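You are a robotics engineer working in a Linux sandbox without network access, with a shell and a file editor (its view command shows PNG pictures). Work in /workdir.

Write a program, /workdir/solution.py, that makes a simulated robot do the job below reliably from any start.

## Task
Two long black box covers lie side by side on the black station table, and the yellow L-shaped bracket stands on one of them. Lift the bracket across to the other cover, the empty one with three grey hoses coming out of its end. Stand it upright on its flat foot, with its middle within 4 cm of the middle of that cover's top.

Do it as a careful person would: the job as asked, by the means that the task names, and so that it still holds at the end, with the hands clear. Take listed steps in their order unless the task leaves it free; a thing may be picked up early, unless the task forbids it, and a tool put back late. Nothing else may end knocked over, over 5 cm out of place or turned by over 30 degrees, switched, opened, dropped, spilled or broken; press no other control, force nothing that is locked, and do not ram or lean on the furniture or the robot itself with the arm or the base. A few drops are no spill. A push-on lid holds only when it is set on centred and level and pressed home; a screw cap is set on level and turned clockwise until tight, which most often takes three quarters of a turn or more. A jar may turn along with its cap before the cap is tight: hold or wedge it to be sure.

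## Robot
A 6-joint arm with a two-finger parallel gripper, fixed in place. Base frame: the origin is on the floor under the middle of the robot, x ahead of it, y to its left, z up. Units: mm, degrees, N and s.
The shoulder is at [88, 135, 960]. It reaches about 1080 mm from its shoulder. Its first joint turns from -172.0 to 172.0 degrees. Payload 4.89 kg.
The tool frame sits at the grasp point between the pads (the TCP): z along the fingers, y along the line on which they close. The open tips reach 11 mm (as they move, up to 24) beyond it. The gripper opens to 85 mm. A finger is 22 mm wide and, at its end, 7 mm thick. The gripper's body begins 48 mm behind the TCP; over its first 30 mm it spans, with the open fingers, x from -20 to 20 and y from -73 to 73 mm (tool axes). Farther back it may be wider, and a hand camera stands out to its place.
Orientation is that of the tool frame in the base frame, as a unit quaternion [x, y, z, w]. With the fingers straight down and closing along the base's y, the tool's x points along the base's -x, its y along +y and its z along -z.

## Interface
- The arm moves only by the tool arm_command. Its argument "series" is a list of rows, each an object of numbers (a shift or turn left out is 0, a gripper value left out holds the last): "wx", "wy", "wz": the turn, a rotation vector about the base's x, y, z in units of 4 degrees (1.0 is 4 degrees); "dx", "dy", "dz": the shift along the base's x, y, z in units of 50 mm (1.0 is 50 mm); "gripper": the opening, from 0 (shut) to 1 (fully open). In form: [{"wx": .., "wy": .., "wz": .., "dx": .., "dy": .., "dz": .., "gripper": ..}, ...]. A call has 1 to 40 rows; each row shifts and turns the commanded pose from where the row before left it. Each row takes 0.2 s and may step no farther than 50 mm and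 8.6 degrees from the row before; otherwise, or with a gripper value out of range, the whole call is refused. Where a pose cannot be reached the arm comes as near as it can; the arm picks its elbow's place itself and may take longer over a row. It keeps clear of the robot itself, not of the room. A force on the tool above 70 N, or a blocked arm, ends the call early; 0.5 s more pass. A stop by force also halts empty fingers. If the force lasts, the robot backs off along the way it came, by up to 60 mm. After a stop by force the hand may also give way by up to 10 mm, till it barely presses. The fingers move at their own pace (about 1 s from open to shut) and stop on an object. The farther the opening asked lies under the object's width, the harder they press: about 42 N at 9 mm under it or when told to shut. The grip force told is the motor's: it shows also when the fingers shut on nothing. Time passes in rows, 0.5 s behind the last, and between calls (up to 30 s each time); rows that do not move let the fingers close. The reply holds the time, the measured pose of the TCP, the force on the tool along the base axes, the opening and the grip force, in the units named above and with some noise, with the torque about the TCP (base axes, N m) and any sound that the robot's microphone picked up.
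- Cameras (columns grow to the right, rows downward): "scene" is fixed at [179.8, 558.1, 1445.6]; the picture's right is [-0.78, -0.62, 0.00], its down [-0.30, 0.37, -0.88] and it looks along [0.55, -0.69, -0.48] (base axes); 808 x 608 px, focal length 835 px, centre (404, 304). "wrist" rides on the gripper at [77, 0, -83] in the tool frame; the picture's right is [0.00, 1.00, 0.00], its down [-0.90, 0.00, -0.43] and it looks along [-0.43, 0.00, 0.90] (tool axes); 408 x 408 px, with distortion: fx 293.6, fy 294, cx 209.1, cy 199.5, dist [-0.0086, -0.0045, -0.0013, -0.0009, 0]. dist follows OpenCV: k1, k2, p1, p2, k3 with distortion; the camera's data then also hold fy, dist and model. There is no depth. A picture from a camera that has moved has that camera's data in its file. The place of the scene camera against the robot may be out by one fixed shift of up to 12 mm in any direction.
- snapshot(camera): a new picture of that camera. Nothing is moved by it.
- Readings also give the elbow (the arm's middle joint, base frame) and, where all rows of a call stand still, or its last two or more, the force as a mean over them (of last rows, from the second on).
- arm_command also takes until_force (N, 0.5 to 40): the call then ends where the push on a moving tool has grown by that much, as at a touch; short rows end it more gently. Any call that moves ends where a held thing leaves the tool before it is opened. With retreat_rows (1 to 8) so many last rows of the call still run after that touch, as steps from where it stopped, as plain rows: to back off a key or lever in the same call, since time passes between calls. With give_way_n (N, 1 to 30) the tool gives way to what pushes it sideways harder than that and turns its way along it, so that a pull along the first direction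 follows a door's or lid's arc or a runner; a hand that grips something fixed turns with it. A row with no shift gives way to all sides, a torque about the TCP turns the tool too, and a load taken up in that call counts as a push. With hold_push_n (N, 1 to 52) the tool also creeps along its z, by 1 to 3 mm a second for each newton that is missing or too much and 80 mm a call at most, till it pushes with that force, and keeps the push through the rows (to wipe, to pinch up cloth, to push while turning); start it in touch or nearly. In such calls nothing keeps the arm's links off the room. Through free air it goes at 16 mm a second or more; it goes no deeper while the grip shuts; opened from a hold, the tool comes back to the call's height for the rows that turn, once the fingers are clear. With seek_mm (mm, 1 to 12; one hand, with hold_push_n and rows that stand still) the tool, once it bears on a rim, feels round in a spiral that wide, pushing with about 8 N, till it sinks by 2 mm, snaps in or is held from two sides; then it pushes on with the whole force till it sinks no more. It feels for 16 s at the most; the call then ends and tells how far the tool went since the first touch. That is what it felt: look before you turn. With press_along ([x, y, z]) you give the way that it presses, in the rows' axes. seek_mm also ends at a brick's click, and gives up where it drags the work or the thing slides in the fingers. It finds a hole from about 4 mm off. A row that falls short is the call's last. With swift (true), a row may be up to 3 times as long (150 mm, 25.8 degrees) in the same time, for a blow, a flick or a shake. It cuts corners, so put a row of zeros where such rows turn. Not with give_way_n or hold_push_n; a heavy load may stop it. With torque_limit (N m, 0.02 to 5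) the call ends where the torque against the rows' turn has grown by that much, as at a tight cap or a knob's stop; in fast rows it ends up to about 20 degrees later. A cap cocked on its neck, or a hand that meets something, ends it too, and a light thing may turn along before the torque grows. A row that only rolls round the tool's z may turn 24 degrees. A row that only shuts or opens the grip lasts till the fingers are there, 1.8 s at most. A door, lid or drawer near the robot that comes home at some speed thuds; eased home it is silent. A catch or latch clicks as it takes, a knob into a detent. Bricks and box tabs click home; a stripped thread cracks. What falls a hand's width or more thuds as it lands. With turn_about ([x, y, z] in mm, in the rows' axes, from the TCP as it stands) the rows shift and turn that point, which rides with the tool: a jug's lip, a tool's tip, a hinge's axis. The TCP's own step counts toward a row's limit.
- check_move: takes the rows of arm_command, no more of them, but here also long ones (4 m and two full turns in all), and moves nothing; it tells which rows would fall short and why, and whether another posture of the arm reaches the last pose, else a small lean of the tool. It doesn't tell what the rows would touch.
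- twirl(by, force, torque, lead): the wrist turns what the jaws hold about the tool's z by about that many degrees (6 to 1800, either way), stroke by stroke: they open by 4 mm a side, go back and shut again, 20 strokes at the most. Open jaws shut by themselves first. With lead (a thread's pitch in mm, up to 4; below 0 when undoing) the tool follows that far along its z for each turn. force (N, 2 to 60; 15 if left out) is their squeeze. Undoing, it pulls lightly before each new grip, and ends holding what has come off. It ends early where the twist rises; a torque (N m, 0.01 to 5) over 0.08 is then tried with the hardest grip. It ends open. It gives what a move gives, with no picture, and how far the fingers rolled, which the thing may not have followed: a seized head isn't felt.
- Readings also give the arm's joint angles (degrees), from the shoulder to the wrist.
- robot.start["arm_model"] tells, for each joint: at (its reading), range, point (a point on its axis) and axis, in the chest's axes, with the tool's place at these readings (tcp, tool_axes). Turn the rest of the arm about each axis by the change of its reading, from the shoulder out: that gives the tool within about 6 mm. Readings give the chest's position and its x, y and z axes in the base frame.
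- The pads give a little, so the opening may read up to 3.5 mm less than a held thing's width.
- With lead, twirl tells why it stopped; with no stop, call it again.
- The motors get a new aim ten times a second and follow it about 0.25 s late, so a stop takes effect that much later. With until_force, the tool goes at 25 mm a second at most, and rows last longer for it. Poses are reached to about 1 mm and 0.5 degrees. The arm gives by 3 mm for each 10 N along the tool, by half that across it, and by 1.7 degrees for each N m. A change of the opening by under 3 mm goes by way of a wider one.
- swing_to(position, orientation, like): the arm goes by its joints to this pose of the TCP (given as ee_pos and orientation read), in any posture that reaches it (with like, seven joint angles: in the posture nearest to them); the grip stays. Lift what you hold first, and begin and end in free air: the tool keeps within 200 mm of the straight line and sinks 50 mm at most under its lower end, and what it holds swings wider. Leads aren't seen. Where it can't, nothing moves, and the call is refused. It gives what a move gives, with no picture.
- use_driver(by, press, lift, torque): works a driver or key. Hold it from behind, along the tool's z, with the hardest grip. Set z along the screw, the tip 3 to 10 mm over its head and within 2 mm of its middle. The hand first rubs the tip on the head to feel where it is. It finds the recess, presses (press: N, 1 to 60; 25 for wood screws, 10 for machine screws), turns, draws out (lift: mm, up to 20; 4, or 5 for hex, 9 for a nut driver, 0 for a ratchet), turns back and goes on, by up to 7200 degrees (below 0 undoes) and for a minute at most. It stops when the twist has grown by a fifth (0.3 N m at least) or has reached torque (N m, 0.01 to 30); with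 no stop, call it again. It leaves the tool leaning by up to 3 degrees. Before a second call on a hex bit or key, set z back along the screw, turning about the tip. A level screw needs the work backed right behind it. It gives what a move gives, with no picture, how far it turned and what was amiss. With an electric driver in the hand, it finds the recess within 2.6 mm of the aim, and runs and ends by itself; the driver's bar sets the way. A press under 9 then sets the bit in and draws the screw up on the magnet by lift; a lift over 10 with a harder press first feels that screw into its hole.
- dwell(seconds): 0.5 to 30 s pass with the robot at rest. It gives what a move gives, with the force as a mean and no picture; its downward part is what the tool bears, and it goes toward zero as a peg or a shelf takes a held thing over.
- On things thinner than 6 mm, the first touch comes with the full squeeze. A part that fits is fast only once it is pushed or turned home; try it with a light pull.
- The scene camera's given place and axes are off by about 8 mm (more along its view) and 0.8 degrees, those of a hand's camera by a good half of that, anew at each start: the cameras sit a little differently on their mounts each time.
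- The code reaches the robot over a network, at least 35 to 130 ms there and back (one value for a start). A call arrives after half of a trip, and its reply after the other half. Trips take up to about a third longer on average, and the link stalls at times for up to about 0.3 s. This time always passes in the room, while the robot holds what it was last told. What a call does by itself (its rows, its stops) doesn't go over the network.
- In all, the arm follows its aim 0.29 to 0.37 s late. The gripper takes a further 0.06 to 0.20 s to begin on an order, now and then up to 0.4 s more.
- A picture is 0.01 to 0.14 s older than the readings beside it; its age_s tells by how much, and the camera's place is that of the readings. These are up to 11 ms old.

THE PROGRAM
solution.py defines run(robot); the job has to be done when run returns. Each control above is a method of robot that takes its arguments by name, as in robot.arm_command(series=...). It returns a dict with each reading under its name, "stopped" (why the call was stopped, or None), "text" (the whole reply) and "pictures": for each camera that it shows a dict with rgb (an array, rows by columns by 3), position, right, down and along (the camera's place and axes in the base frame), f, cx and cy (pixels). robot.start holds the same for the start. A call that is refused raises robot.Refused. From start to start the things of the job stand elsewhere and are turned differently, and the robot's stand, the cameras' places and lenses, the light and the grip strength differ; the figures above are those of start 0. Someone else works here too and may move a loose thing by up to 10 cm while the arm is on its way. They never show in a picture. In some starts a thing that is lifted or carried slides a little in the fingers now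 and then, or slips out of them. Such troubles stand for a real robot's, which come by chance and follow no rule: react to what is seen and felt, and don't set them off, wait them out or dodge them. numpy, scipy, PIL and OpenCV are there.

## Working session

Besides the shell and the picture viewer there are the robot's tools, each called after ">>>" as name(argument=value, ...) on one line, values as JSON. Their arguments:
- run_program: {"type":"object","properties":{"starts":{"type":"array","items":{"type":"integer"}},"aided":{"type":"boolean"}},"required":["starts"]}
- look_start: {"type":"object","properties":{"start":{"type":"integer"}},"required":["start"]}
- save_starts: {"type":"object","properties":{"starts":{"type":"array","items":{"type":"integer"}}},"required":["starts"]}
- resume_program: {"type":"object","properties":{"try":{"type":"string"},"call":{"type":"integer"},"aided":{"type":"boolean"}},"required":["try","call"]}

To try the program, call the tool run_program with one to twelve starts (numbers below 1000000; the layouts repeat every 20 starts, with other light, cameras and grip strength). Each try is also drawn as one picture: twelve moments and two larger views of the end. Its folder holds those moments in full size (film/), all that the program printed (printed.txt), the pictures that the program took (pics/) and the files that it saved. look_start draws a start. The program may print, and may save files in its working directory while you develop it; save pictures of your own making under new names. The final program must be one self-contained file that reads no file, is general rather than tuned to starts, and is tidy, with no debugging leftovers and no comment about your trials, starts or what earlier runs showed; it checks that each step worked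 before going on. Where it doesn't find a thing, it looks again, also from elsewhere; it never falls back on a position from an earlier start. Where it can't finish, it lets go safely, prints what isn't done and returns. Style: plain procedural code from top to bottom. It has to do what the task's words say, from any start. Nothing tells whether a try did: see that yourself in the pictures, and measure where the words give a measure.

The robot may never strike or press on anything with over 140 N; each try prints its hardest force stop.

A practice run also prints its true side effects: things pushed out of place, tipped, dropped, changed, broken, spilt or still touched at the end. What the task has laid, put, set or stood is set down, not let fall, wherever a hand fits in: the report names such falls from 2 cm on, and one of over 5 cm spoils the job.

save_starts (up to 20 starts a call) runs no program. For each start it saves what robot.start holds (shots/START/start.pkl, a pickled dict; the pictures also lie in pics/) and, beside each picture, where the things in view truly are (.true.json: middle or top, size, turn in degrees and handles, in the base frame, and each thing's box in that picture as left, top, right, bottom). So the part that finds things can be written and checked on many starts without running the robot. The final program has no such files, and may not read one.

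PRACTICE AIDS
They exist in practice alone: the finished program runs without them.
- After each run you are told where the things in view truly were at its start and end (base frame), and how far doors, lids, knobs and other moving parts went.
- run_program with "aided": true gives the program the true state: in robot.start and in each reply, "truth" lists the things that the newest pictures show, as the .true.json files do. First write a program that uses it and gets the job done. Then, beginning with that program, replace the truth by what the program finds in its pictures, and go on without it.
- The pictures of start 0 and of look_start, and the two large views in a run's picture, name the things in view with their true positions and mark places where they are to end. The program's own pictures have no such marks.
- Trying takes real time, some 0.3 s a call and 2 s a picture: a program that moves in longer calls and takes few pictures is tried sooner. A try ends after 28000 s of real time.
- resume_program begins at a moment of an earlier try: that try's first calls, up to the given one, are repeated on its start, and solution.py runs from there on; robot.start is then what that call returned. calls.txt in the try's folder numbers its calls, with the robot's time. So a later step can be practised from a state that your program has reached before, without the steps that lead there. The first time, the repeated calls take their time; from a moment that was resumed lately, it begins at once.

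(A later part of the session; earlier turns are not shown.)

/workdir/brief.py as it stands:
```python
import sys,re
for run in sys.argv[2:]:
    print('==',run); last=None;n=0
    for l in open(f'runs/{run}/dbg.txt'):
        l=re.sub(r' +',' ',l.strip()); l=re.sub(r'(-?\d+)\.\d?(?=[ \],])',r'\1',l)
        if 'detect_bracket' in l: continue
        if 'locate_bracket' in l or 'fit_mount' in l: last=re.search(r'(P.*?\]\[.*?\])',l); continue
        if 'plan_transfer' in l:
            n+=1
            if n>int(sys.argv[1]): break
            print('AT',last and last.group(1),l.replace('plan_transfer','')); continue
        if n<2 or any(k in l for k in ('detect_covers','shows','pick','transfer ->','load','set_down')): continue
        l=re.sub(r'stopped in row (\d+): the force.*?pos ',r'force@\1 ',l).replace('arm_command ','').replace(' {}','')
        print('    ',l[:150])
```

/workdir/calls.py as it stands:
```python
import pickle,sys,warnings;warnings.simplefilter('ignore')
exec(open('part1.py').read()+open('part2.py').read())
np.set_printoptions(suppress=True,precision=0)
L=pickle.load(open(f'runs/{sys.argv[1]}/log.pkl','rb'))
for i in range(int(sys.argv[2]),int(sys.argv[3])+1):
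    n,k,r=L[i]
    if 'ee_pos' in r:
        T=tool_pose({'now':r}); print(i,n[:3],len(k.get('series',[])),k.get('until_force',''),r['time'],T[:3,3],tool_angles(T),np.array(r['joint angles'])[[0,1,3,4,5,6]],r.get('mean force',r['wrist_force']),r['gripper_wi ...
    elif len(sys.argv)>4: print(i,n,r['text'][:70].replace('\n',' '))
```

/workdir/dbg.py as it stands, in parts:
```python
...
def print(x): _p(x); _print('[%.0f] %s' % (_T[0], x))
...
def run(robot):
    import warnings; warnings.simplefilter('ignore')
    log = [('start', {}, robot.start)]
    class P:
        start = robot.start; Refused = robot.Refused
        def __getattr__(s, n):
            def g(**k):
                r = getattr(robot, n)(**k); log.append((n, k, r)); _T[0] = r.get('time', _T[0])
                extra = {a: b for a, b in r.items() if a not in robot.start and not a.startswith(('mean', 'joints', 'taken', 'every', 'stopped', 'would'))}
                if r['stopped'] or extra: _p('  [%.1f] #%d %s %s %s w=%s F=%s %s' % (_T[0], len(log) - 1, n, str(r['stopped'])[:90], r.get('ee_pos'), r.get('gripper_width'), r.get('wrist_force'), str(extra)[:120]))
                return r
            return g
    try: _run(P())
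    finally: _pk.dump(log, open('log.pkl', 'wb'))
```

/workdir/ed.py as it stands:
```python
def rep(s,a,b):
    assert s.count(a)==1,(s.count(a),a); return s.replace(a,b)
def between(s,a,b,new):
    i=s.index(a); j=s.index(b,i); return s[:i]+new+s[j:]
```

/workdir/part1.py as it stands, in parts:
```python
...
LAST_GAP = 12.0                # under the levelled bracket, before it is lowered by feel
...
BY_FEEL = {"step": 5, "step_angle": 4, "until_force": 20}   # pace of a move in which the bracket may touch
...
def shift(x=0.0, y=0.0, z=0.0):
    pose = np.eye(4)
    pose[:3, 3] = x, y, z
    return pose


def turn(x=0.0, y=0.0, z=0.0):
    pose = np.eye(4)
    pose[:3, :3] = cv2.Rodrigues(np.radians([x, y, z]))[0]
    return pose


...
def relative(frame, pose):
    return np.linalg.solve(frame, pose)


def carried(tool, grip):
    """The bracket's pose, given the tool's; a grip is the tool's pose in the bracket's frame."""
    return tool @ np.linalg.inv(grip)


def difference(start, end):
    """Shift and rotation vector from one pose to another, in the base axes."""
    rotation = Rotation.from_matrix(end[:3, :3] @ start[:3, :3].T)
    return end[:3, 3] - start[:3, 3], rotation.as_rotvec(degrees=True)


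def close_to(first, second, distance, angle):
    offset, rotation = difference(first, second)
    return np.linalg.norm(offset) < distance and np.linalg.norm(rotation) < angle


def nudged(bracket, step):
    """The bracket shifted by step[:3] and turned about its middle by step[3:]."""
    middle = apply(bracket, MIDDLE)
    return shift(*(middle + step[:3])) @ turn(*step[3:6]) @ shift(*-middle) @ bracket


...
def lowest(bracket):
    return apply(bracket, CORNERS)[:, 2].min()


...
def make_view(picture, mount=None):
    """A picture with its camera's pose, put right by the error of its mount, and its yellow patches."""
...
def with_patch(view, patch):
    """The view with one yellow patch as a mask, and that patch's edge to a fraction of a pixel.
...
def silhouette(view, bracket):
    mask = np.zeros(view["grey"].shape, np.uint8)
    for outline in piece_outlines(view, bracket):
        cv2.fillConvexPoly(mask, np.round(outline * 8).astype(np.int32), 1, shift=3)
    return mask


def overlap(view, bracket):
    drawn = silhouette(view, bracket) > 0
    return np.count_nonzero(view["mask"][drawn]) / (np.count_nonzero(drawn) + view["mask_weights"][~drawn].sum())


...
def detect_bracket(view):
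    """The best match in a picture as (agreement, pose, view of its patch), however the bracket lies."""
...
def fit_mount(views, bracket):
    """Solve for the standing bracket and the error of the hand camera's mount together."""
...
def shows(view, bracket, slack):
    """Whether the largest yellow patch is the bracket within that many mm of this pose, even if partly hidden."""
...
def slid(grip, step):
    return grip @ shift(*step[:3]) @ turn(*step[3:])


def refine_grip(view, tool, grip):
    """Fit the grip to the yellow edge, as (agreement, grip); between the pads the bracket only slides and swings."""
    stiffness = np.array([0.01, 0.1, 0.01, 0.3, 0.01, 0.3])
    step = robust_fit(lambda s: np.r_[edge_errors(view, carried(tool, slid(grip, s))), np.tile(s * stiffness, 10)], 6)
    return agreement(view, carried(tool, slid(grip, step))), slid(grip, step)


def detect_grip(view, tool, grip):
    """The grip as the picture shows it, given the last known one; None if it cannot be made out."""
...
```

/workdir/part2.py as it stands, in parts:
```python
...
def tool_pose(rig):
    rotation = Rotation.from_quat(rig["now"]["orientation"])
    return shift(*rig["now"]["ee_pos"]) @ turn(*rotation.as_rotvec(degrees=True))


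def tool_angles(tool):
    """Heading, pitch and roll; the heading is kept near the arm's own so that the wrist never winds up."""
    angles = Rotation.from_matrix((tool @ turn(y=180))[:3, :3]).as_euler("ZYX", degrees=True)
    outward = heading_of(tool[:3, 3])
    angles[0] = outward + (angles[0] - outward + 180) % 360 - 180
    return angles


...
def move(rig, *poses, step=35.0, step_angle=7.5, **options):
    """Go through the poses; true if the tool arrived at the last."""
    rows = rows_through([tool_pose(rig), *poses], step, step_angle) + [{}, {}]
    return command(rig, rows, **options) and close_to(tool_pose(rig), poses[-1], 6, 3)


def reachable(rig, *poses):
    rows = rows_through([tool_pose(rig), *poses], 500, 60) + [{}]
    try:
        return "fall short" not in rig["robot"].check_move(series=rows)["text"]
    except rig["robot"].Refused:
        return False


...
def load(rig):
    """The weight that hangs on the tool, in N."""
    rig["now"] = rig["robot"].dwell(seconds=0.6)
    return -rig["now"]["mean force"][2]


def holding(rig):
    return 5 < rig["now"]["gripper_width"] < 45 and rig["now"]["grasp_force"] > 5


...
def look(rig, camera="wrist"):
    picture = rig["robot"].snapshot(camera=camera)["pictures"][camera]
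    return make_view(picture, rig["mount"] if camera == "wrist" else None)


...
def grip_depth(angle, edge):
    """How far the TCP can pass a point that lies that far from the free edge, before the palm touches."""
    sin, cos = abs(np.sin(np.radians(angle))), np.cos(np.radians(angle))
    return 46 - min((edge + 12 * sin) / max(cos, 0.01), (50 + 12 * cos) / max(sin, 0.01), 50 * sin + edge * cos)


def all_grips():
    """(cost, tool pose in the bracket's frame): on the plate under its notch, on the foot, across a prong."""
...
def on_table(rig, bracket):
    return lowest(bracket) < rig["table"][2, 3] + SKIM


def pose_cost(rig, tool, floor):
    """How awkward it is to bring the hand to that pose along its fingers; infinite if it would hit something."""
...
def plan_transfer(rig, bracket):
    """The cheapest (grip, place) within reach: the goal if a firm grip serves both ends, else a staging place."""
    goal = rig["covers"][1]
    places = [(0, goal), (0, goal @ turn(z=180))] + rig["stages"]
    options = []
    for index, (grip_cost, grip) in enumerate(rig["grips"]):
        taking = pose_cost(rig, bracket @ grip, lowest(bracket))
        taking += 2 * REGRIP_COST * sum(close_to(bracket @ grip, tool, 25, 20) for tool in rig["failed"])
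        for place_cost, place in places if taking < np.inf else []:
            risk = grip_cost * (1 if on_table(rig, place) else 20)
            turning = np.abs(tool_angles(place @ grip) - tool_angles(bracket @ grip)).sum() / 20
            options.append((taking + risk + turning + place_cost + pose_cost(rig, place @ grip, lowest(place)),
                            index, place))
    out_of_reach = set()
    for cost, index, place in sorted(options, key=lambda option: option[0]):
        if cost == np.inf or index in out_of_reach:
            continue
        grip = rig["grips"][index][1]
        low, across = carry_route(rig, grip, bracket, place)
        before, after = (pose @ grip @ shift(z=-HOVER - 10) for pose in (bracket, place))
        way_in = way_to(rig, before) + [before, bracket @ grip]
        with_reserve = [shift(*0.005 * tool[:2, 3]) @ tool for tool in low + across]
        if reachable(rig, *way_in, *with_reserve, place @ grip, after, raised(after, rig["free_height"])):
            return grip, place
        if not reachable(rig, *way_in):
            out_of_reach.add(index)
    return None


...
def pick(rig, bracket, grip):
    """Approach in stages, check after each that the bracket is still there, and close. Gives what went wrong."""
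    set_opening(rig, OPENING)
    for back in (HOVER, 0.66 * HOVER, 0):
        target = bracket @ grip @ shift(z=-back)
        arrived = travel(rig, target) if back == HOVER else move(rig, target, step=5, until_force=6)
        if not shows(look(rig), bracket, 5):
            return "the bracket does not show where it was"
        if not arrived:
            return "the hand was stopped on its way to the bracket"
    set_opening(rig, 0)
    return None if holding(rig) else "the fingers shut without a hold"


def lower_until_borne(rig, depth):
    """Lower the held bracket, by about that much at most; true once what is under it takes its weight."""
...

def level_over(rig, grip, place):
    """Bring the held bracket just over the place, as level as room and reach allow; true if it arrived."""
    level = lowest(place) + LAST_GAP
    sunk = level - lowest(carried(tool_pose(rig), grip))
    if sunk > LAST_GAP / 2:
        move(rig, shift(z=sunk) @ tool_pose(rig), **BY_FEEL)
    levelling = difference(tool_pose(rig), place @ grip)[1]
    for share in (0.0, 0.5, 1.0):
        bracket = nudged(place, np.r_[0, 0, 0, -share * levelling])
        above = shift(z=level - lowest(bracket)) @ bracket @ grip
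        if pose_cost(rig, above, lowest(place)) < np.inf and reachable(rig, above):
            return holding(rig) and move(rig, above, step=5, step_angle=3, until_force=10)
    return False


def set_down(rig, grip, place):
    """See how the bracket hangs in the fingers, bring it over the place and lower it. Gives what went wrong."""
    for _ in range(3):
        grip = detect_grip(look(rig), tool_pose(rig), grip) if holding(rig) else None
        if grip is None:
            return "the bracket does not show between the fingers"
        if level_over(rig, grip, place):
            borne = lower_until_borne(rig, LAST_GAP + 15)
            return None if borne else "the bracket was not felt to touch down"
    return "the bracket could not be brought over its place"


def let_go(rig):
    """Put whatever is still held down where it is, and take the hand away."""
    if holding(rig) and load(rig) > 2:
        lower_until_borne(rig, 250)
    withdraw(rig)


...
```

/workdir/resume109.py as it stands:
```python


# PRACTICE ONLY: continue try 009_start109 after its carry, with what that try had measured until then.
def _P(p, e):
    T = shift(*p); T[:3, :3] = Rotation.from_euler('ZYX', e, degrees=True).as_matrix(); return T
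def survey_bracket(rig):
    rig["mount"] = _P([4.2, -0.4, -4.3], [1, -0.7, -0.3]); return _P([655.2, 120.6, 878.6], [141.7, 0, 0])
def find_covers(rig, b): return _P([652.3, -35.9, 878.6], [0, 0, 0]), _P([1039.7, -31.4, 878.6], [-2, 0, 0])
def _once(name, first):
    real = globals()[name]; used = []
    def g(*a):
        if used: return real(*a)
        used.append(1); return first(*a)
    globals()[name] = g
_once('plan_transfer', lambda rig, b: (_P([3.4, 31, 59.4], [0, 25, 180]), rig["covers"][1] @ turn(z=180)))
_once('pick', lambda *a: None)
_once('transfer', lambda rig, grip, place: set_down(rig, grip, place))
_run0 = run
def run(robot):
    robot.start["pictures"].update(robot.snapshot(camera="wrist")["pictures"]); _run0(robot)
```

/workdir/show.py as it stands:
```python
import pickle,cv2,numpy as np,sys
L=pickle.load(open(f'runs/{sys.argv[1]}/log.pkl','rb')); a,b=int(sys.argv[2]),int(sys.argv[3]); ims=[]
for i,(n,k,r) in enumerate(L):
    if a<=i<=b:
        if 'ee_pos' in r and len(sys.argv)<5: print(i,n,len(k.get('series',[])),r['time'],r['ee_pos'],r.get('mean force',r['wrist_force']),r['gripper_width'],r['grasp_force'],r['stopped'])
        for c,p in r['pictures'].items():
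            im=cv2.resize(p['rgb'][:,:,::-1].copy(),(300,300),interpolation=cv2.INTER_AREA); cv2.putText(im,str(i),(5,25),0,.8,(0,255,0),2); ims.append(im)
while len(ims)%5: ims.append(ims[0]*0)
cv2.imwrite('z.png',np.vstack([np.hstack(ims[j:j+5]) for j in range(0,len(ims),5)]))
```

View /workdir/z.png

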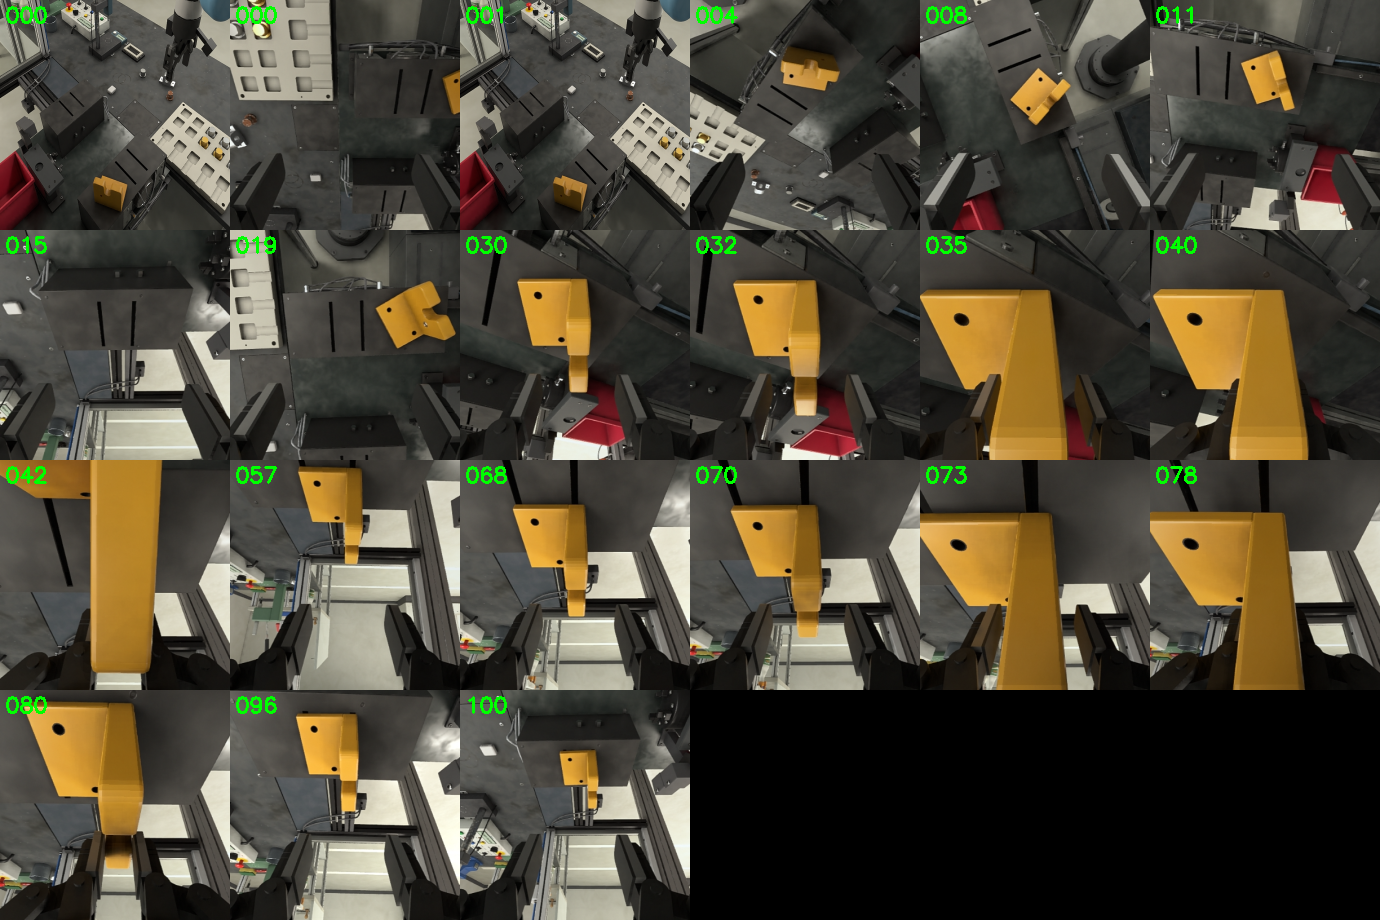

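View /workdir/z2.png

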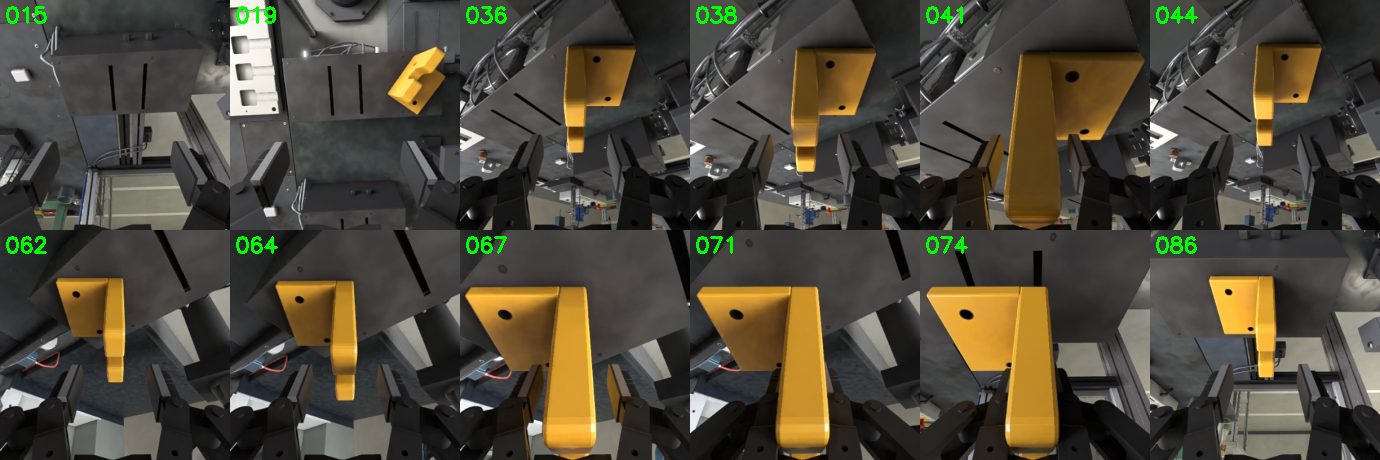

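```bash
cd /workdir && cp solution.py clean_012.py && cat > t8.py <<'E'
import json,warnings;warnings.simplefilter('ignore')
exec(open('part1.py').read()+open('part2.py').read())
np.set_printoptions(suppress=True,precision=0)
def pic(n,run='012_start2008'):
    p=json.load(open(f'runs/{run}/pics/{n}_wrist.json')); p['rgb']=cv2.imread(f'runs/{run}/pics/{n}_wrist.png')[:,:,::-1].copy(); return p
E=lambda T:(T[:3,3],Rotation.from_matrix(T[:3,:3]).as_euler('ZYX',degrees=True))
vs=[detect_bracket(make_view(pic(n))) for n in('004','008','011')]
s,b,mount=fit_mount([v[2] for v in vs],vs[-1][1]); print(s,*E(b))
grip=[g for c,g in all_grips() if c==0 and close_to(g,shift(-.7,31,54.7)@turn(z=180)@turn(y=15)@turn(x=180),3,3)][0]
cit=relative(b@grip,make_view(pic('035'))['camera']); print('cam in tool',*E(cit))
tool=lambda n:make_view(pic(n))['camera']@np.linalg.inv(cit)
g=detect_grip(make_view(pic('040'),mount),tool('040'),grip); print('040',*E(g))
v=make_view(pic('042'),mount);T=tool('042'); g2=detect_grip(v,T,g); print('042',*E(g2),'bracket',*E(carried(T,g2)),'tool',*E(T))
seen=with_patch(v,v['patches'][0])
steps = itertools.product(range(-45, 46, 15), [0], range(-45, 1, 15), [0], range(-120, 121, 15), [0])
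gs = sorted((slid(g, s) for s in steps), key=lambda q: -overlap(seen, carried(T, q)))
M=[refine_grip(seen,T,q) for q in [g]+gs[:14]]
for (s,m),q in zip(M,[g]+gs): print(round(overlap(seen,carried(T,q)),2),*E(q),'->',round(s,2),*E(m),shows(v,carried(T,m),1.5))
for n in('057','068'):
    s,bb,_=detect_bracket(make_view(pic(n),mount)); print(n,s,*E(bb),'tool',*E(tool(n)))
print('grip at release',*E(relative(bb,tool('057')@shift(z=110))))
im=pic('042')['rgb'][:,:,::-1].copy()
for gg,col in((g2,(0,0,255)),(max(M,key=lambda m:m[0])[1],(0,255,0))): cv2.drawContours(im,cv2.findContours(silhouette(v,carried(T,gg)),cv2.RETR_EXTERNAL,cv2.CHAIN_APPROX_NONE)[0],-1,col,1)
cv2.imwrite('z.png',np.hstack([im,cv2.cvtColor(seen['mask']*255,cv2.COLOR_GRAY2BGR)]))
E
python t8.py; cat > solution.py <<'E'
def run(robot):
    print(robot.start["text"][:700])
    r = robot.dwell(seconds=1)
    print(r["mean force"], r["ft_torque"], r["ee_pos"])
E
```

```text
0.9743381930537507 [596.  89. 881.] [27. -0. -0.]
cam in tool [ 77.   2. -84.] [ 90.   0. -26.]
040 [-0. 29. 54.] [-180.   15.  180.]
042 [ -3.  29. 104.] [-175.   72. -176.] bracket [901. -27. 924.] [-1. 57.  0.] tool [988.  -1. 983.] [180.  15. 180.]
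0.35 [-0. 29. 54.] [-180.   15.  180.] -> 0.61 [-4. 28. 66.] [-175.   73. -176.] False
0.87 [-12.  29.  98.] [-180.   75.  180.] -> 0.99 [ -3.  29. 104.] [-175.   72. -176.] True
0.85 [-26.  29.  94.] [136.  90. 136.] -> 0.99 [ -3.  29. 104.] [-175.   72. -176.] True
0.84 [  3.  29. 102.] [-180.   75.  180.] -> 0.99 [ -3.  29. 104.] [-175.   72. -176.] True
0.82 [-12.  29.  98.] [136.  90. 136.] -> 0.99 [ -3.  29. 104.] [-175.   72. -176.] True
0.8 [  3.  29. 102.] [-180.   60.  180.] -> 0.99 [ -3.  29. 104.] [-175.   72. -176.] True
0.79 [ 17.  29. 106.] [-180.   60.  180.] -> 0.99 [ -3.  29. 104.] [-175.   72. -176.] True
0.78 [-41.  28.  90.] [ 1. 75.  0.] -> 0.73 [-28.  33.  87.] [-55.  84. -56.] True
0.78 [-8. 29. 83.] [-180.   75.  180.] -> 0.99 [ -3.  29. 104.] [-175.   72. -176.] True
0.77 [-26.  29.  94.] [ 1. 75.  0.] -> 0.99 [ -3.  29. 104.] [-175.   72. -176.] True
0.73 [ 6. 29. 87.] [-180.   75.  180.] -> 0.99 [ -3.  29. 104.] [-175.   72. -176.] True
0.73 [ 6. 29. 87.] [-180.   60.  180.] -> 0.99 [ -3.  29. 104.] [-175.   72. -176.] True
0.73 [-8. 29. 83.] [136.  90. 136.] -> 0.99 [ -3.  29. 104.] [-175.   72. -176.] True
0.72 [-26.  29.  94.] [-180.   75.  180.] -> 0.99 [ -3.  29. 104.] [-175.   72. -176.] True
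0.72 [-41.  28.  90.] [136.  90. 136.] -> 0.99 [ -3.  29. 104.] [-175.   72. -176.] True
057 0.9986325955178793 [1034.  -26.  880.] [-1.  0.  0.] tool [ 938.   -2. 1086.] [-179.   44. -179.]
068 0.9991178823859819 [1033.  -26.  881.] [-1.  0.  0.] tool [ 987.    5. 1031.] [179.  25. 180.]
grip at release [-20.  24. 125.] [-178.   44. -179.]
```

>>> resume_program(try="012_start2009", call=35)

```text
start 2009: the program ran to its end; ended at 38 s after 1 calls; force stops 0; side effects: bracket is still touched; picture: runs/013_start2009/film.png
truly, at the start (base frame, mm): yellow bracket middle [657.0, 122.0, 928.0], turned 143.0 degrees; right black cover top [1040.0, -30.0, 880.0], turned 0.0 degrees; brass spigot middle [525.0, -410.0, 783.0], turned 0.0 degrees; brass spigot middle [453.0, -410.0, 783.0], turned 0.0 degrees; parts pallet middle [525.0, -378.0, 765.0], turned 0.0 degrees
truly, at the end (base frame, mm): yellow bracket middle [657.0, 122.0, 928.0], turned 143.0 degrees; right black cover top [1040.0, -30.0, 880.0], turned 0.0 degrees; left chuck jaw middle [904.0, 151.0, 804.0], slid to 0.0 (shut 0.0, open 12.0); top chuck jaw middle [930.0, 151.0, 849.0], slid to 0.0 (shut 0.0, open 12.0); right chuck jaw middle [957.0, 151.0, 804.0], slid to 0.0 (shut 0.0, open 12.0); red reject bin middle [957.0, 353.0, 819.0], turned 0.0 degrees
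truly, parts that move: top chuck jaw slides from 0 (shut) to 12 (open) mm: 0 at the start, 0 to 0 on the way, 0 at the end; left chuck jaw slides from 0 (shut) to 12 (open) mm: 0 at the start, 0 to 0 on the way, 0 at the end; right chuck jaw slides from 0 (shut) to 12 (open) mm: 0 at the start, 0 to 0 on the way, 0 at the end
time: 36.3
ee_pos: [638.2, 96.7, 936.8]
orientation: [0.307, 0.927, -0.068, 0.203]
wrist_force: [-0.3, 0.7, 0.3]
mean force: [-1.28, 1.11, 5.9]
ft_torque: [0.0, 0.0, 0.0]
gripper_width: 52.4
grasp_force: 0.0
joint angles: [2.7, 14.5, 0.0, 114.8, 148.8, 105.4, 36.7]
elbow: [166.1, 12.5, 1369.5]
joints allow a turn about the tool's z of: [130.0, -210.0]
chest position: [-0.1, 0.1, 960.0]
chest axes: [[1.0, 0.0, 0.0], [0.0, 1.0, 0.0], [0.0, 0.0, 1.0]]
stopped in row 16: the force on the tool changed by as much as was asked; the commanded pose now lies on the row's line, as far along as the tool got
[-0.33, -0.02, 0.48] [0.0, 0.01, 0.03] [638.3, 96.8, 936.8]
```

```bash
cd /workdir && cp clean_012.py solution.py
```

```text
(no output)
```

View /workdir/z.png

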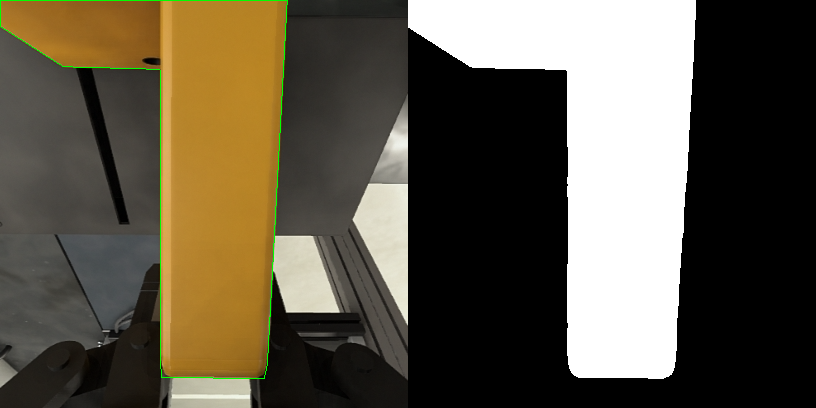

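```bash
cd /workdir && python - <<'E'
from ed import *
s=open('part2.py').read()
s=between(s,'def level_over(','def let_go(','''def level_over(rig, grip, place):
    """Bring the held bracket just over the place, as level as room and reach allow; true if it arrived."""
    levelling = difference(tool_pose(rig), place @ grip)[1]
    for share in (0.0, 0.5, 1.0):
        bracket = nudged(place, np.r_[0, 0, 0, -share * levelling])
        above = shift(z=lowest(place) + LAST_GAP - lowest(bracket)) @ bracket @ grip
        if pose_cost(rig, above, lowest(place)) < np.inf and reachable(rig, above):
            return move(rig, above, step=5, step_angle=3, until_force=10)
    return False


def set_down(rig, grip, place):
    """Bring the held bracket over the place and lower it. Gives what went wrong.

    It may swing in the fingers whenever it is lifted free or turned far, so it is then looked at anew.
    """
    for _ in range(6):
        tool, known = tool_pose(rig), grip
        grip = detect_grip(look(rig), tool, known) if holding(rig) else None
        if grip is None:
            return "the bracket does not show between the fingers"
        if not close_to(grip, known, 10, 8):
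            print("Correcting: the bracket has moved in the fingers.")
        gap = lowest(carried(tool, grip)) - lowest(place)
        if gap < LAST_GAP / 2:
            move(rig, shift(z=LAST_GAP - gap) @ tool, **BY_FEEL)
        elif level_over(rig, grip, place) and close_to(tool, tool_pose(rig), np.inf, 8):
            return None if lower_until_borne(rig, LAST_GAP + 15) else "the bracket was not felt to touch down"
    return "the bracket could not be brought over its place"


''')
s=rep(s,'return 46 - min(','return 45 - min(')
s=rep(s,'''        if not arrived:
            return "the hand was stopped''','''        if not (arrived or close_to(tool_pose(rig), target, 4, 2)):
            return "the hand was stopped''')
s=between(s,'''        for place_cost, place in places if taking''','''        grip = rig["grips"][index][1]''','''        for place_cost, place in places if taking < np.inf else []:
            putting = place_cost + pose_cost(rig, place @ grip, lowest(place))
            if putting < np.inf:
                risk = grip_cost * (1 if on_table(rig, place) else 20)
                turning = np.abs(tool_angles(place @ grip) - tool_angles(bracket @ grip)).sum() / 20
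                options.append((taking + risk + turning + putting, index, place))
    out_of_reach = set()
    for _, index, place in sorted(options, key=lambda option: option[0]):
        if index in out_of_reach:
            continue
''')
open('part2.py','w').write(s)
E
cat >> t8.py <<'E'
np.set_printoptions(precision=2); print('MOUNT',mount[:3,3].round(2).tolist(),Rotation.from_matrix(mount[:3,:3]).as_euler('ZYX',degrees=True).round(2).tolist())
E
M=$(sed 's/close_to(g,shift(-.7,31,54.7)/close_to(g,shift(-.7,31,55.5)/' t8.py | python - | grep MOUNT | sed 's/MOUNT //; s/\] \[/], [/'); echo $M
python - "$M" <<'E'
import sys
s=open('resume109.py').read().replace('009_start109','012_start2008').replace('[4.2, -0.4, -4.3], [1, -0.7, -0.3]',sys.argv[1]).replace('878.6','880.8').replace('652.3, -35.9','605, -34').replace('1039.7, -31.4','990, -30').replace('[-2, 0, 0]','[0, 0, 0]').replace('_P([3.4, 31, 59.4], [0, 25, 180]), rig["covers"][1] @ turn(z=180)','_P([-0.7, 30, 54.5], [180, 15, 180]), rig["covers"][1]')
open('resume2008.py','w').write(s)
E
sed -i "s/import warnings; warnings.simplefilter('ignore')/pass/" dbg.py
cat part1.py part2.py resume2008.py dbg.py > solution.py; python -c "exec(open('solution.py').read())"
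```

```text
[0.82, -4.34, 7.39], [-0.05, -0.28, -0.0]
```

>>> resume_program(try="012_start2008", call=35)

```text
start 2008: the program ran to its end; ended at 75 s after 25 calls; force stops 0; side effects: none; picture: runs/014_start2008/film.png
truly, at the start (base frame, mm): yellow bracket middle [597.0, 88.0, 928.0], turned 27.0 degrees; right black cover top [990.0, -30.0, 880.0], turned 0.0 degrees
truly, at the end (base frame, mm): yellow bracket middle [987.0, -32.0, 928.0], turned 0.0 degrees; right black cover top [990.0, -30.0, 880.0], turned 0.0 degrees; top chuck jaw middle [880.0, 151.0, 849.0], slid to 0.0 (shut 0.0, open 12.0); left chuck jaw middle [854.0, 151.0, 804.0], slid to 0.0 (shut 0.0, open 12.0); right chuck jaw middle [907.0, 151.0, 804.0], slid to 0.0 (shut 0.0, open 12.0)
truly, parts that move: top chuck jaw slides from 0 (shut) to 12 (open) mm: 0 at the start, 0 to 0 on the way, 0 at the end; left chuck jaw slides from 0 (shut) to 12 (open) mm: 0 at the start, 0 to 0 on the way, 0 at the end; right chuck jaw slides from 0 (shut) to 12 (open) mm: 0 at the start, 0 to 0 on the way, 0 at the end
[0] Correcting: the bracket has moved in the fingers.
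[47] Correcting: the bracket has moved in the fingers.
[49] Correcting: the bracket has moved in the fingers.
[74] Done: the bracket stands 3 mm from the middle of the other cover.
```

```bash
cd /workdir && grep -v -E "shows|load" runs/014_start2008/dbg.txt | cut -c1-120; python calls.py 014_start2008 0 20 | cut -c1-120; cat part1.py part2.py > solution.py
```

```text
  [0.0] plan_transfer -> (P[-0.7 30.  54.5][180.  15. 180.], P[990.  -30.  880.8][0. 0. 0.])
  [0.0] pick -> None
  [0.0] detect_grip -> P[ -2.3  29.6 105.7][-175.7   72.3 -175.9]
Correcting: the bracket has moved in the fingers.
  [47.2] detect_grip -> P[  0.1  30.1 107.4][-178.6   61.3 -178.6]
Correcting: the bracket has moved in the fingers.
  [49.2] detect_grip -> P[ 15.5  30.  115.4][-179.5   10.9 -179.1]
Correcting: the bracket has moved in the fingers.
  [51.2] detect_grip -> P[ 15.8  30.2 115. ][-179.5   10.9 -179.1]
  [55.9] #13 arm_command stopped in row 9: the force on the tool changed by as much as was asked; the commanded pos [100
  [62.3] set_down -> None
  [62.3] transfer -> None
  [69.3] detect_bracket -> (1.00, P[986.9 -30.6 879.6][-0.7 -0.  -0.1], .)
  [69.3] locate_bracket -> P[986.9 -30.6 879.6][-0.7 -0.  -0.1]
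Done: the bracket stands 3 mm from the middle of the other cover.
0 sta 0  44.4 [989.   0. 983.] [ -0. -15.   0.] [ -9.  60.  27. 102.  88.  -8.] [-0.93, 1.14, -0.4] 20.1  
3 arm 5 20 47.2 [988.   1. 993.] [  0. -15.   0.] [ -9.  60.  26. 101.  88.  -8.] [-0.94, -0.21, -2.71] 20.1  
5 arm 5 20 49.2 [ 989.    1. 1003.] [ -0. -15.   0.] [-9. 60. 24. 99. 88. -8.] [-0.06, 0.05, -6.15] 20.1  
7 arm 5 20 51.2 [ 989.    1. 1014.] [ -0. -15.   0.] [-9. 61. 21. 97. 88. -8.] [0.03, -0.1, -6.1] 20.1  
12 arm 5 10 53.5 [1000.   -2. 1014.] [ -0. -15.   0.] [-9. 67.  9. 91. 88. -9.] [-0.02, 0.19, -6.21] 20.1  
13 arm 11 8 55.9 [1001.   -0.  997.] [  0. -15.   0.] [-9. 65. 16. 95. 88. -8.] [-2.5, -0.3, -1.1] 20.1 stopped in row 9
14 dwe 0  57.1 [1001.   -0.  997.] [  0. -15.   0.] [-9. 65. 15. 95. 88. -8.] [-0.25, -0.03, -5.26] 20.1  
15 arm 3  58.5 [1000.   -1.  997.] [  0. -15.   0.] [-9. 65. 16. 95. 88. -8.] [0.34, 0.33, -3.46] 20.1  
16 dwe 0  59.7 [1000.   -1.  997.] [  0. -15.   0.] [-9. 65. 16. 95. 88. -8.] [0.07, 0.5, -2.85] 20.1  
17 arm 3  61.1 [1000.   -1.  997.] [  0. -15.  -0.] [-9. 64. 17. 96. 88. -9.] [1.9, -1.13, 1.39] 20.1  
18 dwe 0  62.3 [1000.   -1.  997.] [  0. -15.  -0.] [-9. 64. 17. 96. 88. -9.] [2.07, -1.31, 2.35] 20.1  
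19 dwe 0  63.5 [1000.   -1.  997.] [  0. -15.  -0.] [-9. 64. 17. 96. 88. -9.] [1.95, -1.5, 2.42] 20.1  
20 arm 3  66.8 [1000.   -0.  996.] [  0. -15.   0.] [-9. 65. 16. 95. 88. -8.] [-0.08, -0.06, -0.77] 51.6  
```

```bash
cd /workdir && cat > mkresume.py <<'E'
# practice harness: continue an earlier try with what that try had measured
import sys,re
L=open(f'runs/{sys.argv[1]}/dbg.txt').read().splitlines()
P=lambda l:['_P(%s, %s)'%([float(x) for x in a.split()],[float(x) for x in b.split()]) for a,b in re.findall(r'P\[(.*?)\]\[(.*?)\]',l)]
b,m=P([l for l in L if 'fit_mount' in l][-1]); cov=[P(l)[0] for l in L if 'detect_covers' in l and P(l)]
h=f'''

def _P(p, e):
    T = shift(*p); T[:3, :3] = Rotation.from_euler('ZYX', e, degrees=True).as_matrix(); return T
def survey_bracket(rig):
    rig["mount"] = {m}; return {b}
def find_covers(rig, b): return {cov[-1]}, {cov[-2]}
def _once(name, first):
    real = globals()[name]; used = []
    def g(*a):
        if used: return real(*a)
        used.append(1); return first(*a)
    globals()[name] = g
_once('plan_transfer', lambda rig, b: (rig["grips"][0][1], rig["covers"][1]))
_once('pick', lambda *a: None)
_once('transfer', lambda *a: "resumed")
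_run0 = run
def run(robot):
    robot.start["pictures"].update(robot.snapshot(camera="wrist")["pictures"]); _run0(robot)
'''
open('solution.py','w').write(open('part1.py').read()+open('part2.py').read()+h+open('dbg.py').read())
E
grep -H "left the tool" runs/00{4,5,9}_*/dbg.txt | cut -c1-60; python mkresume.py 009_start109
```

```text
runs/005_start15/dbg.txt:  [45.2] #36 arm_command stopped in
runs/005_start15/dbg.txt:  [92.6] #61 arm_command stopped in
runs/005_start18/dbg.txt:  [64.2] #54 arm_command stopped in
runs/009_start105/dbg.txt:  [42.9] #34 arm_command stopped i
runs/009_start108/dbg.txt:  [43.4] #36 arm_command stopped i
runs/009_start109/dbg.txt:  [148.7] #95 arm_command stopped 
```

>>> resume_program(try="009_start109", call=95)

```text
start 109: the program ran to its end; ended at 434 s after 190 calls; force stops 6, the hardest at 70 N; side effects: none; picture: runs/015_start109/film.png
truly, at the start (base frame, mm): yellow bracket middle [657.0, 122.0, 928.0], turned 143.0 degrees; right black cover top [1040.0, -30.0, 880.0], turned 0.0 degrees
truly, at the end (base frame, mm): yellow bracket middle [1040.0, -31.0, 928.0], turned -1.0 degrees; right black cover top [1040.0, -30.0, 880.0], turned 0.0 degrees; top chuck jaw middle [930.0, 151.0, 849.0], slid to 0.0 (shut 0.0, open 12.0); left chuck jaw middle [904.0, 151.0, 804.0], slid to 0.0 (shut 0.0, open 12.0); right chuck jaw middle [957.0, 151.0, 804.0], slid to 0.0 (shut 0.0, open 12.0)
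truly, parts that move: top chuck jaw slides from 0 (shut) to 12 (open) mm: 0 at the start, 0 to 0 on the way, 0 at the end; right chuck jaw slides from 0 (shut) to 12 (open) mm: 0 at the start, 0 to 0 on the way, 0 at the end; left chuck jaw slides from 0 (shut) to 12 (open) mm: 0 at the start, 0 to 0 on the way, 0 at the end
[0] Looking again: resumed.
solution.py:910: UserWarning: Gimbal lock detected. Setting third angle to zero since it is not possible to uniquely determine all angles.
  r = f(*a, **k); _p('  [%.1f] %s -> %s' % (_T[0], n, _f(r))); return r
[204] Looking again: the lift was stopped.
[315] Correcting: the bracket has moved in the fingers.
[328] Looking again: the bracket could not be brought over its place.
[434] Done: the bracket stands 1 mm from the middle of the other cover.
```

```bash
cd /workdir && python brief.py 14 015_start109 | grep -v force@ | cut -c1-125; cat part1.py part2.py > solution.py
```

```text
== 015_start109
AT None [0]  -> (P[ 0 31 51][180 0 180], P[1039 -31 878][-2 0 0])
AT P[781 -75 799 ][-31 87 86] [171]  -> (P[-18 -6 5][-105 0 -90], P[894 -26 798][178 90 0])
     Looking again: the lift was stopped.
AT P[887 -6 801][-77 88 84] [225]  -> (P[-5 31 52][180 -90 0], P[848 23 798][-92 90 0])
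     [254] detect_grip -> P[-7 33 54][ 75 -89 104]
AT P[848 21 798][-94 88 -1] [280]  -> (P[-15 31 67][ 0 -45 180], P[846 -24 748][-92 0 0])
     [315] detect_grip -> P[-47 32 63][ 1 -58 179]
     Correcting: the bracket has moved in the fingers.
     [317] detect_grip -> P[-47 32 62][ 2 -58 178]
     [320] detect_grip -> P[-47 32 62][ 2 -58 178]
     [322] detect_grip -> P[-47 32 63 ][ 2 -58 178]
     [323] #102 stopped in row 2: the force on the tool passed its limit at 70 N (the readings are from af [881, 13, 829] w=1
     [323] detect_grip -> P[-47 32 62][ 2 -60 177]
     [325] detect_grip -> P[-47 33 62][ 2 -60 178 ]
     Looking again: the bracket could not be brought over its place.
     [328] #109 dwell the force on the tool passed its limit at 70 N (the readings are from after the stop); the [883, 16, 82
     [329] #110 stopped in row 4: the force on the tool passed its limit at 70 N (the readings are from af [883, 16, 822] w=1
     [331] #111 dwell None [884, 16, 822] w=19 F=[0, 0, -6] {'stops so far': '3, the hardest at 70 N'}
     [332] #112 None [883, 15, 820] w=19 F=[-1, -2, -5] {'stops so far': '3, the hardest at 70 N'}
     [333] #113 dwell None [883, 16, 822] w=19 F=[-0, -0, -4] {'stops so far': '3, the hardest at 70 N'}
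     [334] #114 None [883, 15, 819] w=19 F=[0, -3, -5] {'stops so far': '3, the hardest at 70 N'}
     [336] #115 dwell None [883, 15, 819] w=19 F=[-0, -5, -5] {'stops so far': '3, the hardest at 70 N'}
     [337] #116 None [883, 15, 819] w=19 F=[-1, -1, -6] {'stops so far': '3, the hardest at 70 N'}
     [339] #118 dwell None [884, 15, 818] w=19 F=[-1, -2, -4] {'stops so far': '3, the hardest at 70 N'}
     [340] #119 None [883, 15, 816] w=19 F=[1, -4, -4] {'stops so far': '3, the hardest at 70 N'}
     [342] #120 dwell None [883, 14, 816] w=19 F=[-0, -6, -5] {'stops so far': '3, the hardest at 70 N'}
     [343] #121 None [884, 15, 815] w=19 F=[-1, -3, -4] {'stops so far': '3, the hardest at 70 N'}
     [344] #122 dwell None [884, 17, 815] w=19 F=[6, 5, -8] {'stops so far': '3, the hardest at 70 N'}
     [345] #123 stopped in row 2: the force on the tool passed its limit at 70 N (the readings are from af [883, 16, 815] w=1
     [347] #125 dwell the force on the tool passed its limit at 70 N (the readings are from after the stop); the [883, 14, 81
     [348] #126 None [884, 13, 810] w=19 F=[-6, -10, 2] {'stops so far': '5, the hardest at 70 N'}
     [349] #127 dwell None [884, 14, 810] w=19 F=[-0, -3, -5] {'stops so far': '5, the hardest at 70 N'}
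     [350] #128 None [884, 14, 809] w=19 F=[-0, -3, -4] {'stops so far': '5, the hardest at 70 N'}
     [352] #129 dwell None [884, 14, 809] w=19 F=[-0, -3, -4] {'stops so far': '5, the hardest at 70 N'}
     [353] #130 None [884, 14, 808] w=19 F=[-3, -1, -9] {'the wrist leant on something, up to 18 N': '', 'stops so far': '5, 
     [354] #131 stopped in row 5: the arm was blocked (hand on something outside); the commanded pose is n [888, 14, 809] w=1
     [356] #132 dwell None [888, 14, 809] w=19 F=[-1, -0, -4] {'the wrist leant on something, up to 17 N': '', 'hardest press
     [357] #133 None [888, 15, 808] w=19 F=[0, 0, -2] {'the wrist leant on something, up to 18 N': '', 'hardest press of base
     [358] #134 dwell None [888, 15, 808] w=19 F=[1, 0, -3] {'the wrist leant on something, up to 14 N': '', 'hardest press o
     [359] #135 None [888, 15, 808] w=19 F=[-1, 1, -2] {'the wrist leant on something, up to 18 N': '', 'hardest press of bas
     [361] #136 dwell None [888, 14, 808] w=19 F=[0, 0, -3] {'the wrist leant on something, up to 19 N': '', 'hardest press o
     [362] #137 None [888, 15, 808] w=19 F=[-1, 0, -2] {'the wrist leant on something, up to 23 N': '', 'hardest press of bas
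     [363] #138 dwell None [888, 15, 808] w=19 F=[0, 0, -0] {'the wrist leant on something, up to 30 N': '', 'hardest press o
     [365] #139 None [890, 15, 808] w=52 F=[-0, 0, 0] {'the wrist leant on something, up to 27 N': '', 'hardest press of base
     [366] #140 stopped in row 4: the force on the tool passed its limit at 70 N (the readings are from af [887, 20, 814] w=5
     [369] #142 None [887, 20, 814] w=85 F=[0, -1, 1] {'hardest press of base, trunk or arm so far': '46 N', 'stops so far': 
     [377] #145 None [802, -35, 1065] w=85 F=[-0, 1, -1] {'hardest press of base, trunk or arm so far': '46 N', 'stops so far
AT P[857 -32 749][-90 -0 0] [377]  -> (P[-3 31 60][180 25 180], P[1039 -31 878][-2 0 0])
     [381] #162 None [802, -35, 1065] w=52 F=[-0, 0, -0] {'hardest press of base, trunk or arm so far': '46 N', 'stops so far
     [387] #163 None [889, 15, 1025] w=52 F=[-0, 0, 0] {'hardest press of base, trunk or arm so far': '46 N', 'stops so far':
     [393] #164 None [889, 13, 900] w=52 F=[0, 0, 0] {'hardest press of base, trunk or arm so far': '46 N', 'stops so far': '
     [396] #166 None [888, -1, 870] w=52 F=[-0, -0, -0] {'hardest press of base, trunk or arm so far': '46 N', 'stops so far'
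     [399] #168 None [888, -29, 809] w=52 F=[-0, 1, -0] {'hardest press of base, trunk or arm so far': '46 N', 'stops so far'
     [402] #170 None [888, -29, 809] w=21 F=[0, -1, -0] {'hardest press of base, trunk or arm so far': '46 N', 'stops so far'
     [404] #171 None [876, -19, 829] w=21 F=[-0, 0, -6] {'hardest press of base, trunk or arm so far': '46 N', 'stops so far'
     [405] #172 dwell None [876, -19, 829] w=21 F=[0, -0, -5] {'hardest press of base, trunk or arm so far': '46 N', 'stops s
     [408] #173 None [878, -20, 983] w=21 F=[0, -0, -6] {'hardest press of base, trunk or arm so far': '46 N', 'stops so far'
     [409] #174 dwell None [878, -20, 983] w=21 F=[0, -0, -6] {'hardest press of base, trunk or arm so far': '46 N', 'stops s
     [409] detect_grip -> P[-2 33 60][-178 24 -179]
     [414] #176 None [1036, -1, 983] w=21 F=[0, -0, -7] {'hardest press of base, trunk or arm so far': '46 N', 'stops so far'
     [414] detect_grip -> P[-0 31 60][-178 25 -179]
     [416] #179 None [1040, 1, 952] w=21 F=[0, 1, -6] {'hardest press of base, trunk or arm so far': '46 N', 'stops so far': 
     [420] #181 dwell None [1040, 0, 939] w=21 F=[-0, -0, -5] {'hardest press of base, trunk or arm so far': '46 N', 'stops s
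     [421] #182 None [1039, 0, 939] w=21 F=[0, 0, -0] {'hardest press of base, trunk or arm so far': '46 N', 'stops so far': 
     [422] #183 dwell None [1039, 0, 939] w=21 F=[-0, -0, -0] {'hardest press of base, trunk or arm so far': '46 N', 'stops s
     [423] #184 dwell None [1039, 0, 939] w=21 F=[0, -0, -0] {'hardest press of base, trunk or arm so far': '46 N', 'stops so
     [426] #185 None [1039, 0, 939] w=52 F=[0, 0, -0] {'hardest press of base, trunk or arm so far': '46 N', 'stops so far': 
     [428] #186 None [993, 2, 1038] w=52 F=[-0, 0, -0] {'hardest press of base, trunk or arm so far': '46 N', 'stops so far':
     [434] #189 None [871, -28, 1181] w=52 F=[-0, -0, -0] {'hardest press of base, trunk or arm so far': '46 N', 'stops so fa
     Done: the bracket stands 1 mm from the middle of the other cover.
```

```bash
cd /workdir && python calls.py 015_start109 84 112 | cut -c1-135; python - <<'E'
import pickle
L=pickle.load(open('runs/015_start109/log.pkl','rb'))
for i in (102,131): print(i,[l for l in L[i][2]['text'].split('\n') if not l.startswith(('chest','joints','elbow','orient','gr','time'))])
E
ls runs/015_start109/film; python show.py 015_start109 88 108 q; python -c "
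import cv2; im=cv2.imread('z.png'); cv2.imwrite('z.png',cv2.resize(im,None,fx=.75,fy=.75,interpolation=cv2.INTER_AREA))"
```

```text
85 arm 10 6 300.8 [873. -93. 863.] [ 87. -44.   0.] [ -27.   59.   46.   83.   51. -122.] [-0.03, 0.02, -0.39] 52.6  
87 arm 16 6 304.8 [876. -46. 816.] [ 87. -44.  -0.] [ -24.   60.   53.   94.   50. -118.] [0.09, 0.15, 0.05] 52.6  
89 arm 3  307.0 [876. -46. 816.] [ 87. -44.  -0.] [ -24.   60.   52.   93.   50. -118.] [0.35, -0.2, 0.92] 20.5  
90 arm 32 20 314.1 [878. -10. 836.] [88. 45. -0.] [  2.  60.  53. 110. 135. -85.] [-0.2, -0.42, -5.93] 19.8  
91 dwe 0  315.2 [878. -10. 836.] [88. 45. -0.] [  2.  60.  53. 110. 135. -85.] [-0.08, 0.12, -6.22] 19.8  
93 arm 5 20 317.5 [878. -10. 846.] [88. 45. -0.] [  2.  60.  53. 109. 135. -85.] [-0.21, 0.04, -6.22] 19.8  
96 arm 10 10 320.4 [882.  14. 828.] [90. 56.  0.] [  6.  65.  49. 105. 145. -79.] [0.1, -1.9, -4.2] 19.8 stopped in row 8: the force on
99 arm 4 10 322.2 [882.  14. 828.] [90. 56.  0.] [  6.  65.  50. 106. 145. -79.] [0.8, -0.8, -6.6] 19.8 stopped in row 2: the force on 
102 arm 4 10 323.8 [881.  14. 829.] [90. 56.  0.] [  6.  65.  49. 104. 145. -79.] [-2.5, -5.8, -6.6] 19.8 stopped in row 2: the force o
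105 arm 4 10 325.7 [883.  14. 829.] [91. 55.  1.] [  6.  65.  49. 105. 145. -80.] [5.5, 0.7, -6.8] 19.8 stopped in row 3: the force on 
108 arm 4 10 327.6 [883.  17. 829.] [90. 55.  0.] [  6.  65.  49. 105. 144. -80.] [-0.3, 0.1, -6.4] 19.8 stopped in row 3: the force on
109 dwe 0  328.6 [883.  16. 828.] [90. 55.  0.] [  6.  65.  49. 106. 144. -80.] [-2.2, -2.07, -2.26] 19.8 the force on the tool passed 
110 arm 40 8 329.9 [884.  16. 822.] [90. 54.  0.] [  5.  65.  50. 108. 143. -82.] [0.5, -2.1, -5.9] 19.8 stopped in row 4: the force on
111 dwe 0  331.1 [884.  16. 822.] [90. 54.  0.] [  5.  65.  50. 108. 143. -81.] [-0.06, -1.7, -6.08] 19.8  
112 arm 3  332.4 [884.  16. 821.] [90. 54.  0.] [  5.  65.  50. 108. 143. -81.] [-0.24, -1.15, -4.81] 19.8  
102 ['ee_pos: [881.3, 13.7, 829.0]', 'wrist_force: [-2.5, -5.8, -6.6]', 'ft_torque: [0.62, -0.26, 0.42]', 'joint angles: [5.5, 65.0, 0.0, 48.9, 104.0, 145.4, -78.6]', 'stops so far: 1, the hardest at 70 N', 'stopped in row 2: the force on the tool passed its limit at 70 N (the readings are from after the stop); the commanded pose is now the measured one']
131 ['ee_pos: [888.6, 14.7, 809.5]', 'wrist_force: [2.2, 0.7, -5.2]', 'ft_torque: [0.41, 0.01, 0.02]', 'joint angles: [5.0, 65.1, 0.0, 51.7, 113.6, 142.4, -84.1]', 'the wrist leant on something, up to 49 N', 'hardest press of base, trunk or arm so far: 46 N', 'stops so far: 6, the hardest at 70 N', 'stopped in row 5: the arm was blocked (hand on something outside); the commanded pose is now the measured one']
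00_41s.png
01_57s.png
02_76s.png
03_97s.png
04_123s.png
05_151s.png
06_185s.png
07_228s.png
08_268s.png
09_314s.png
10_370s.png
11_434s.png
```

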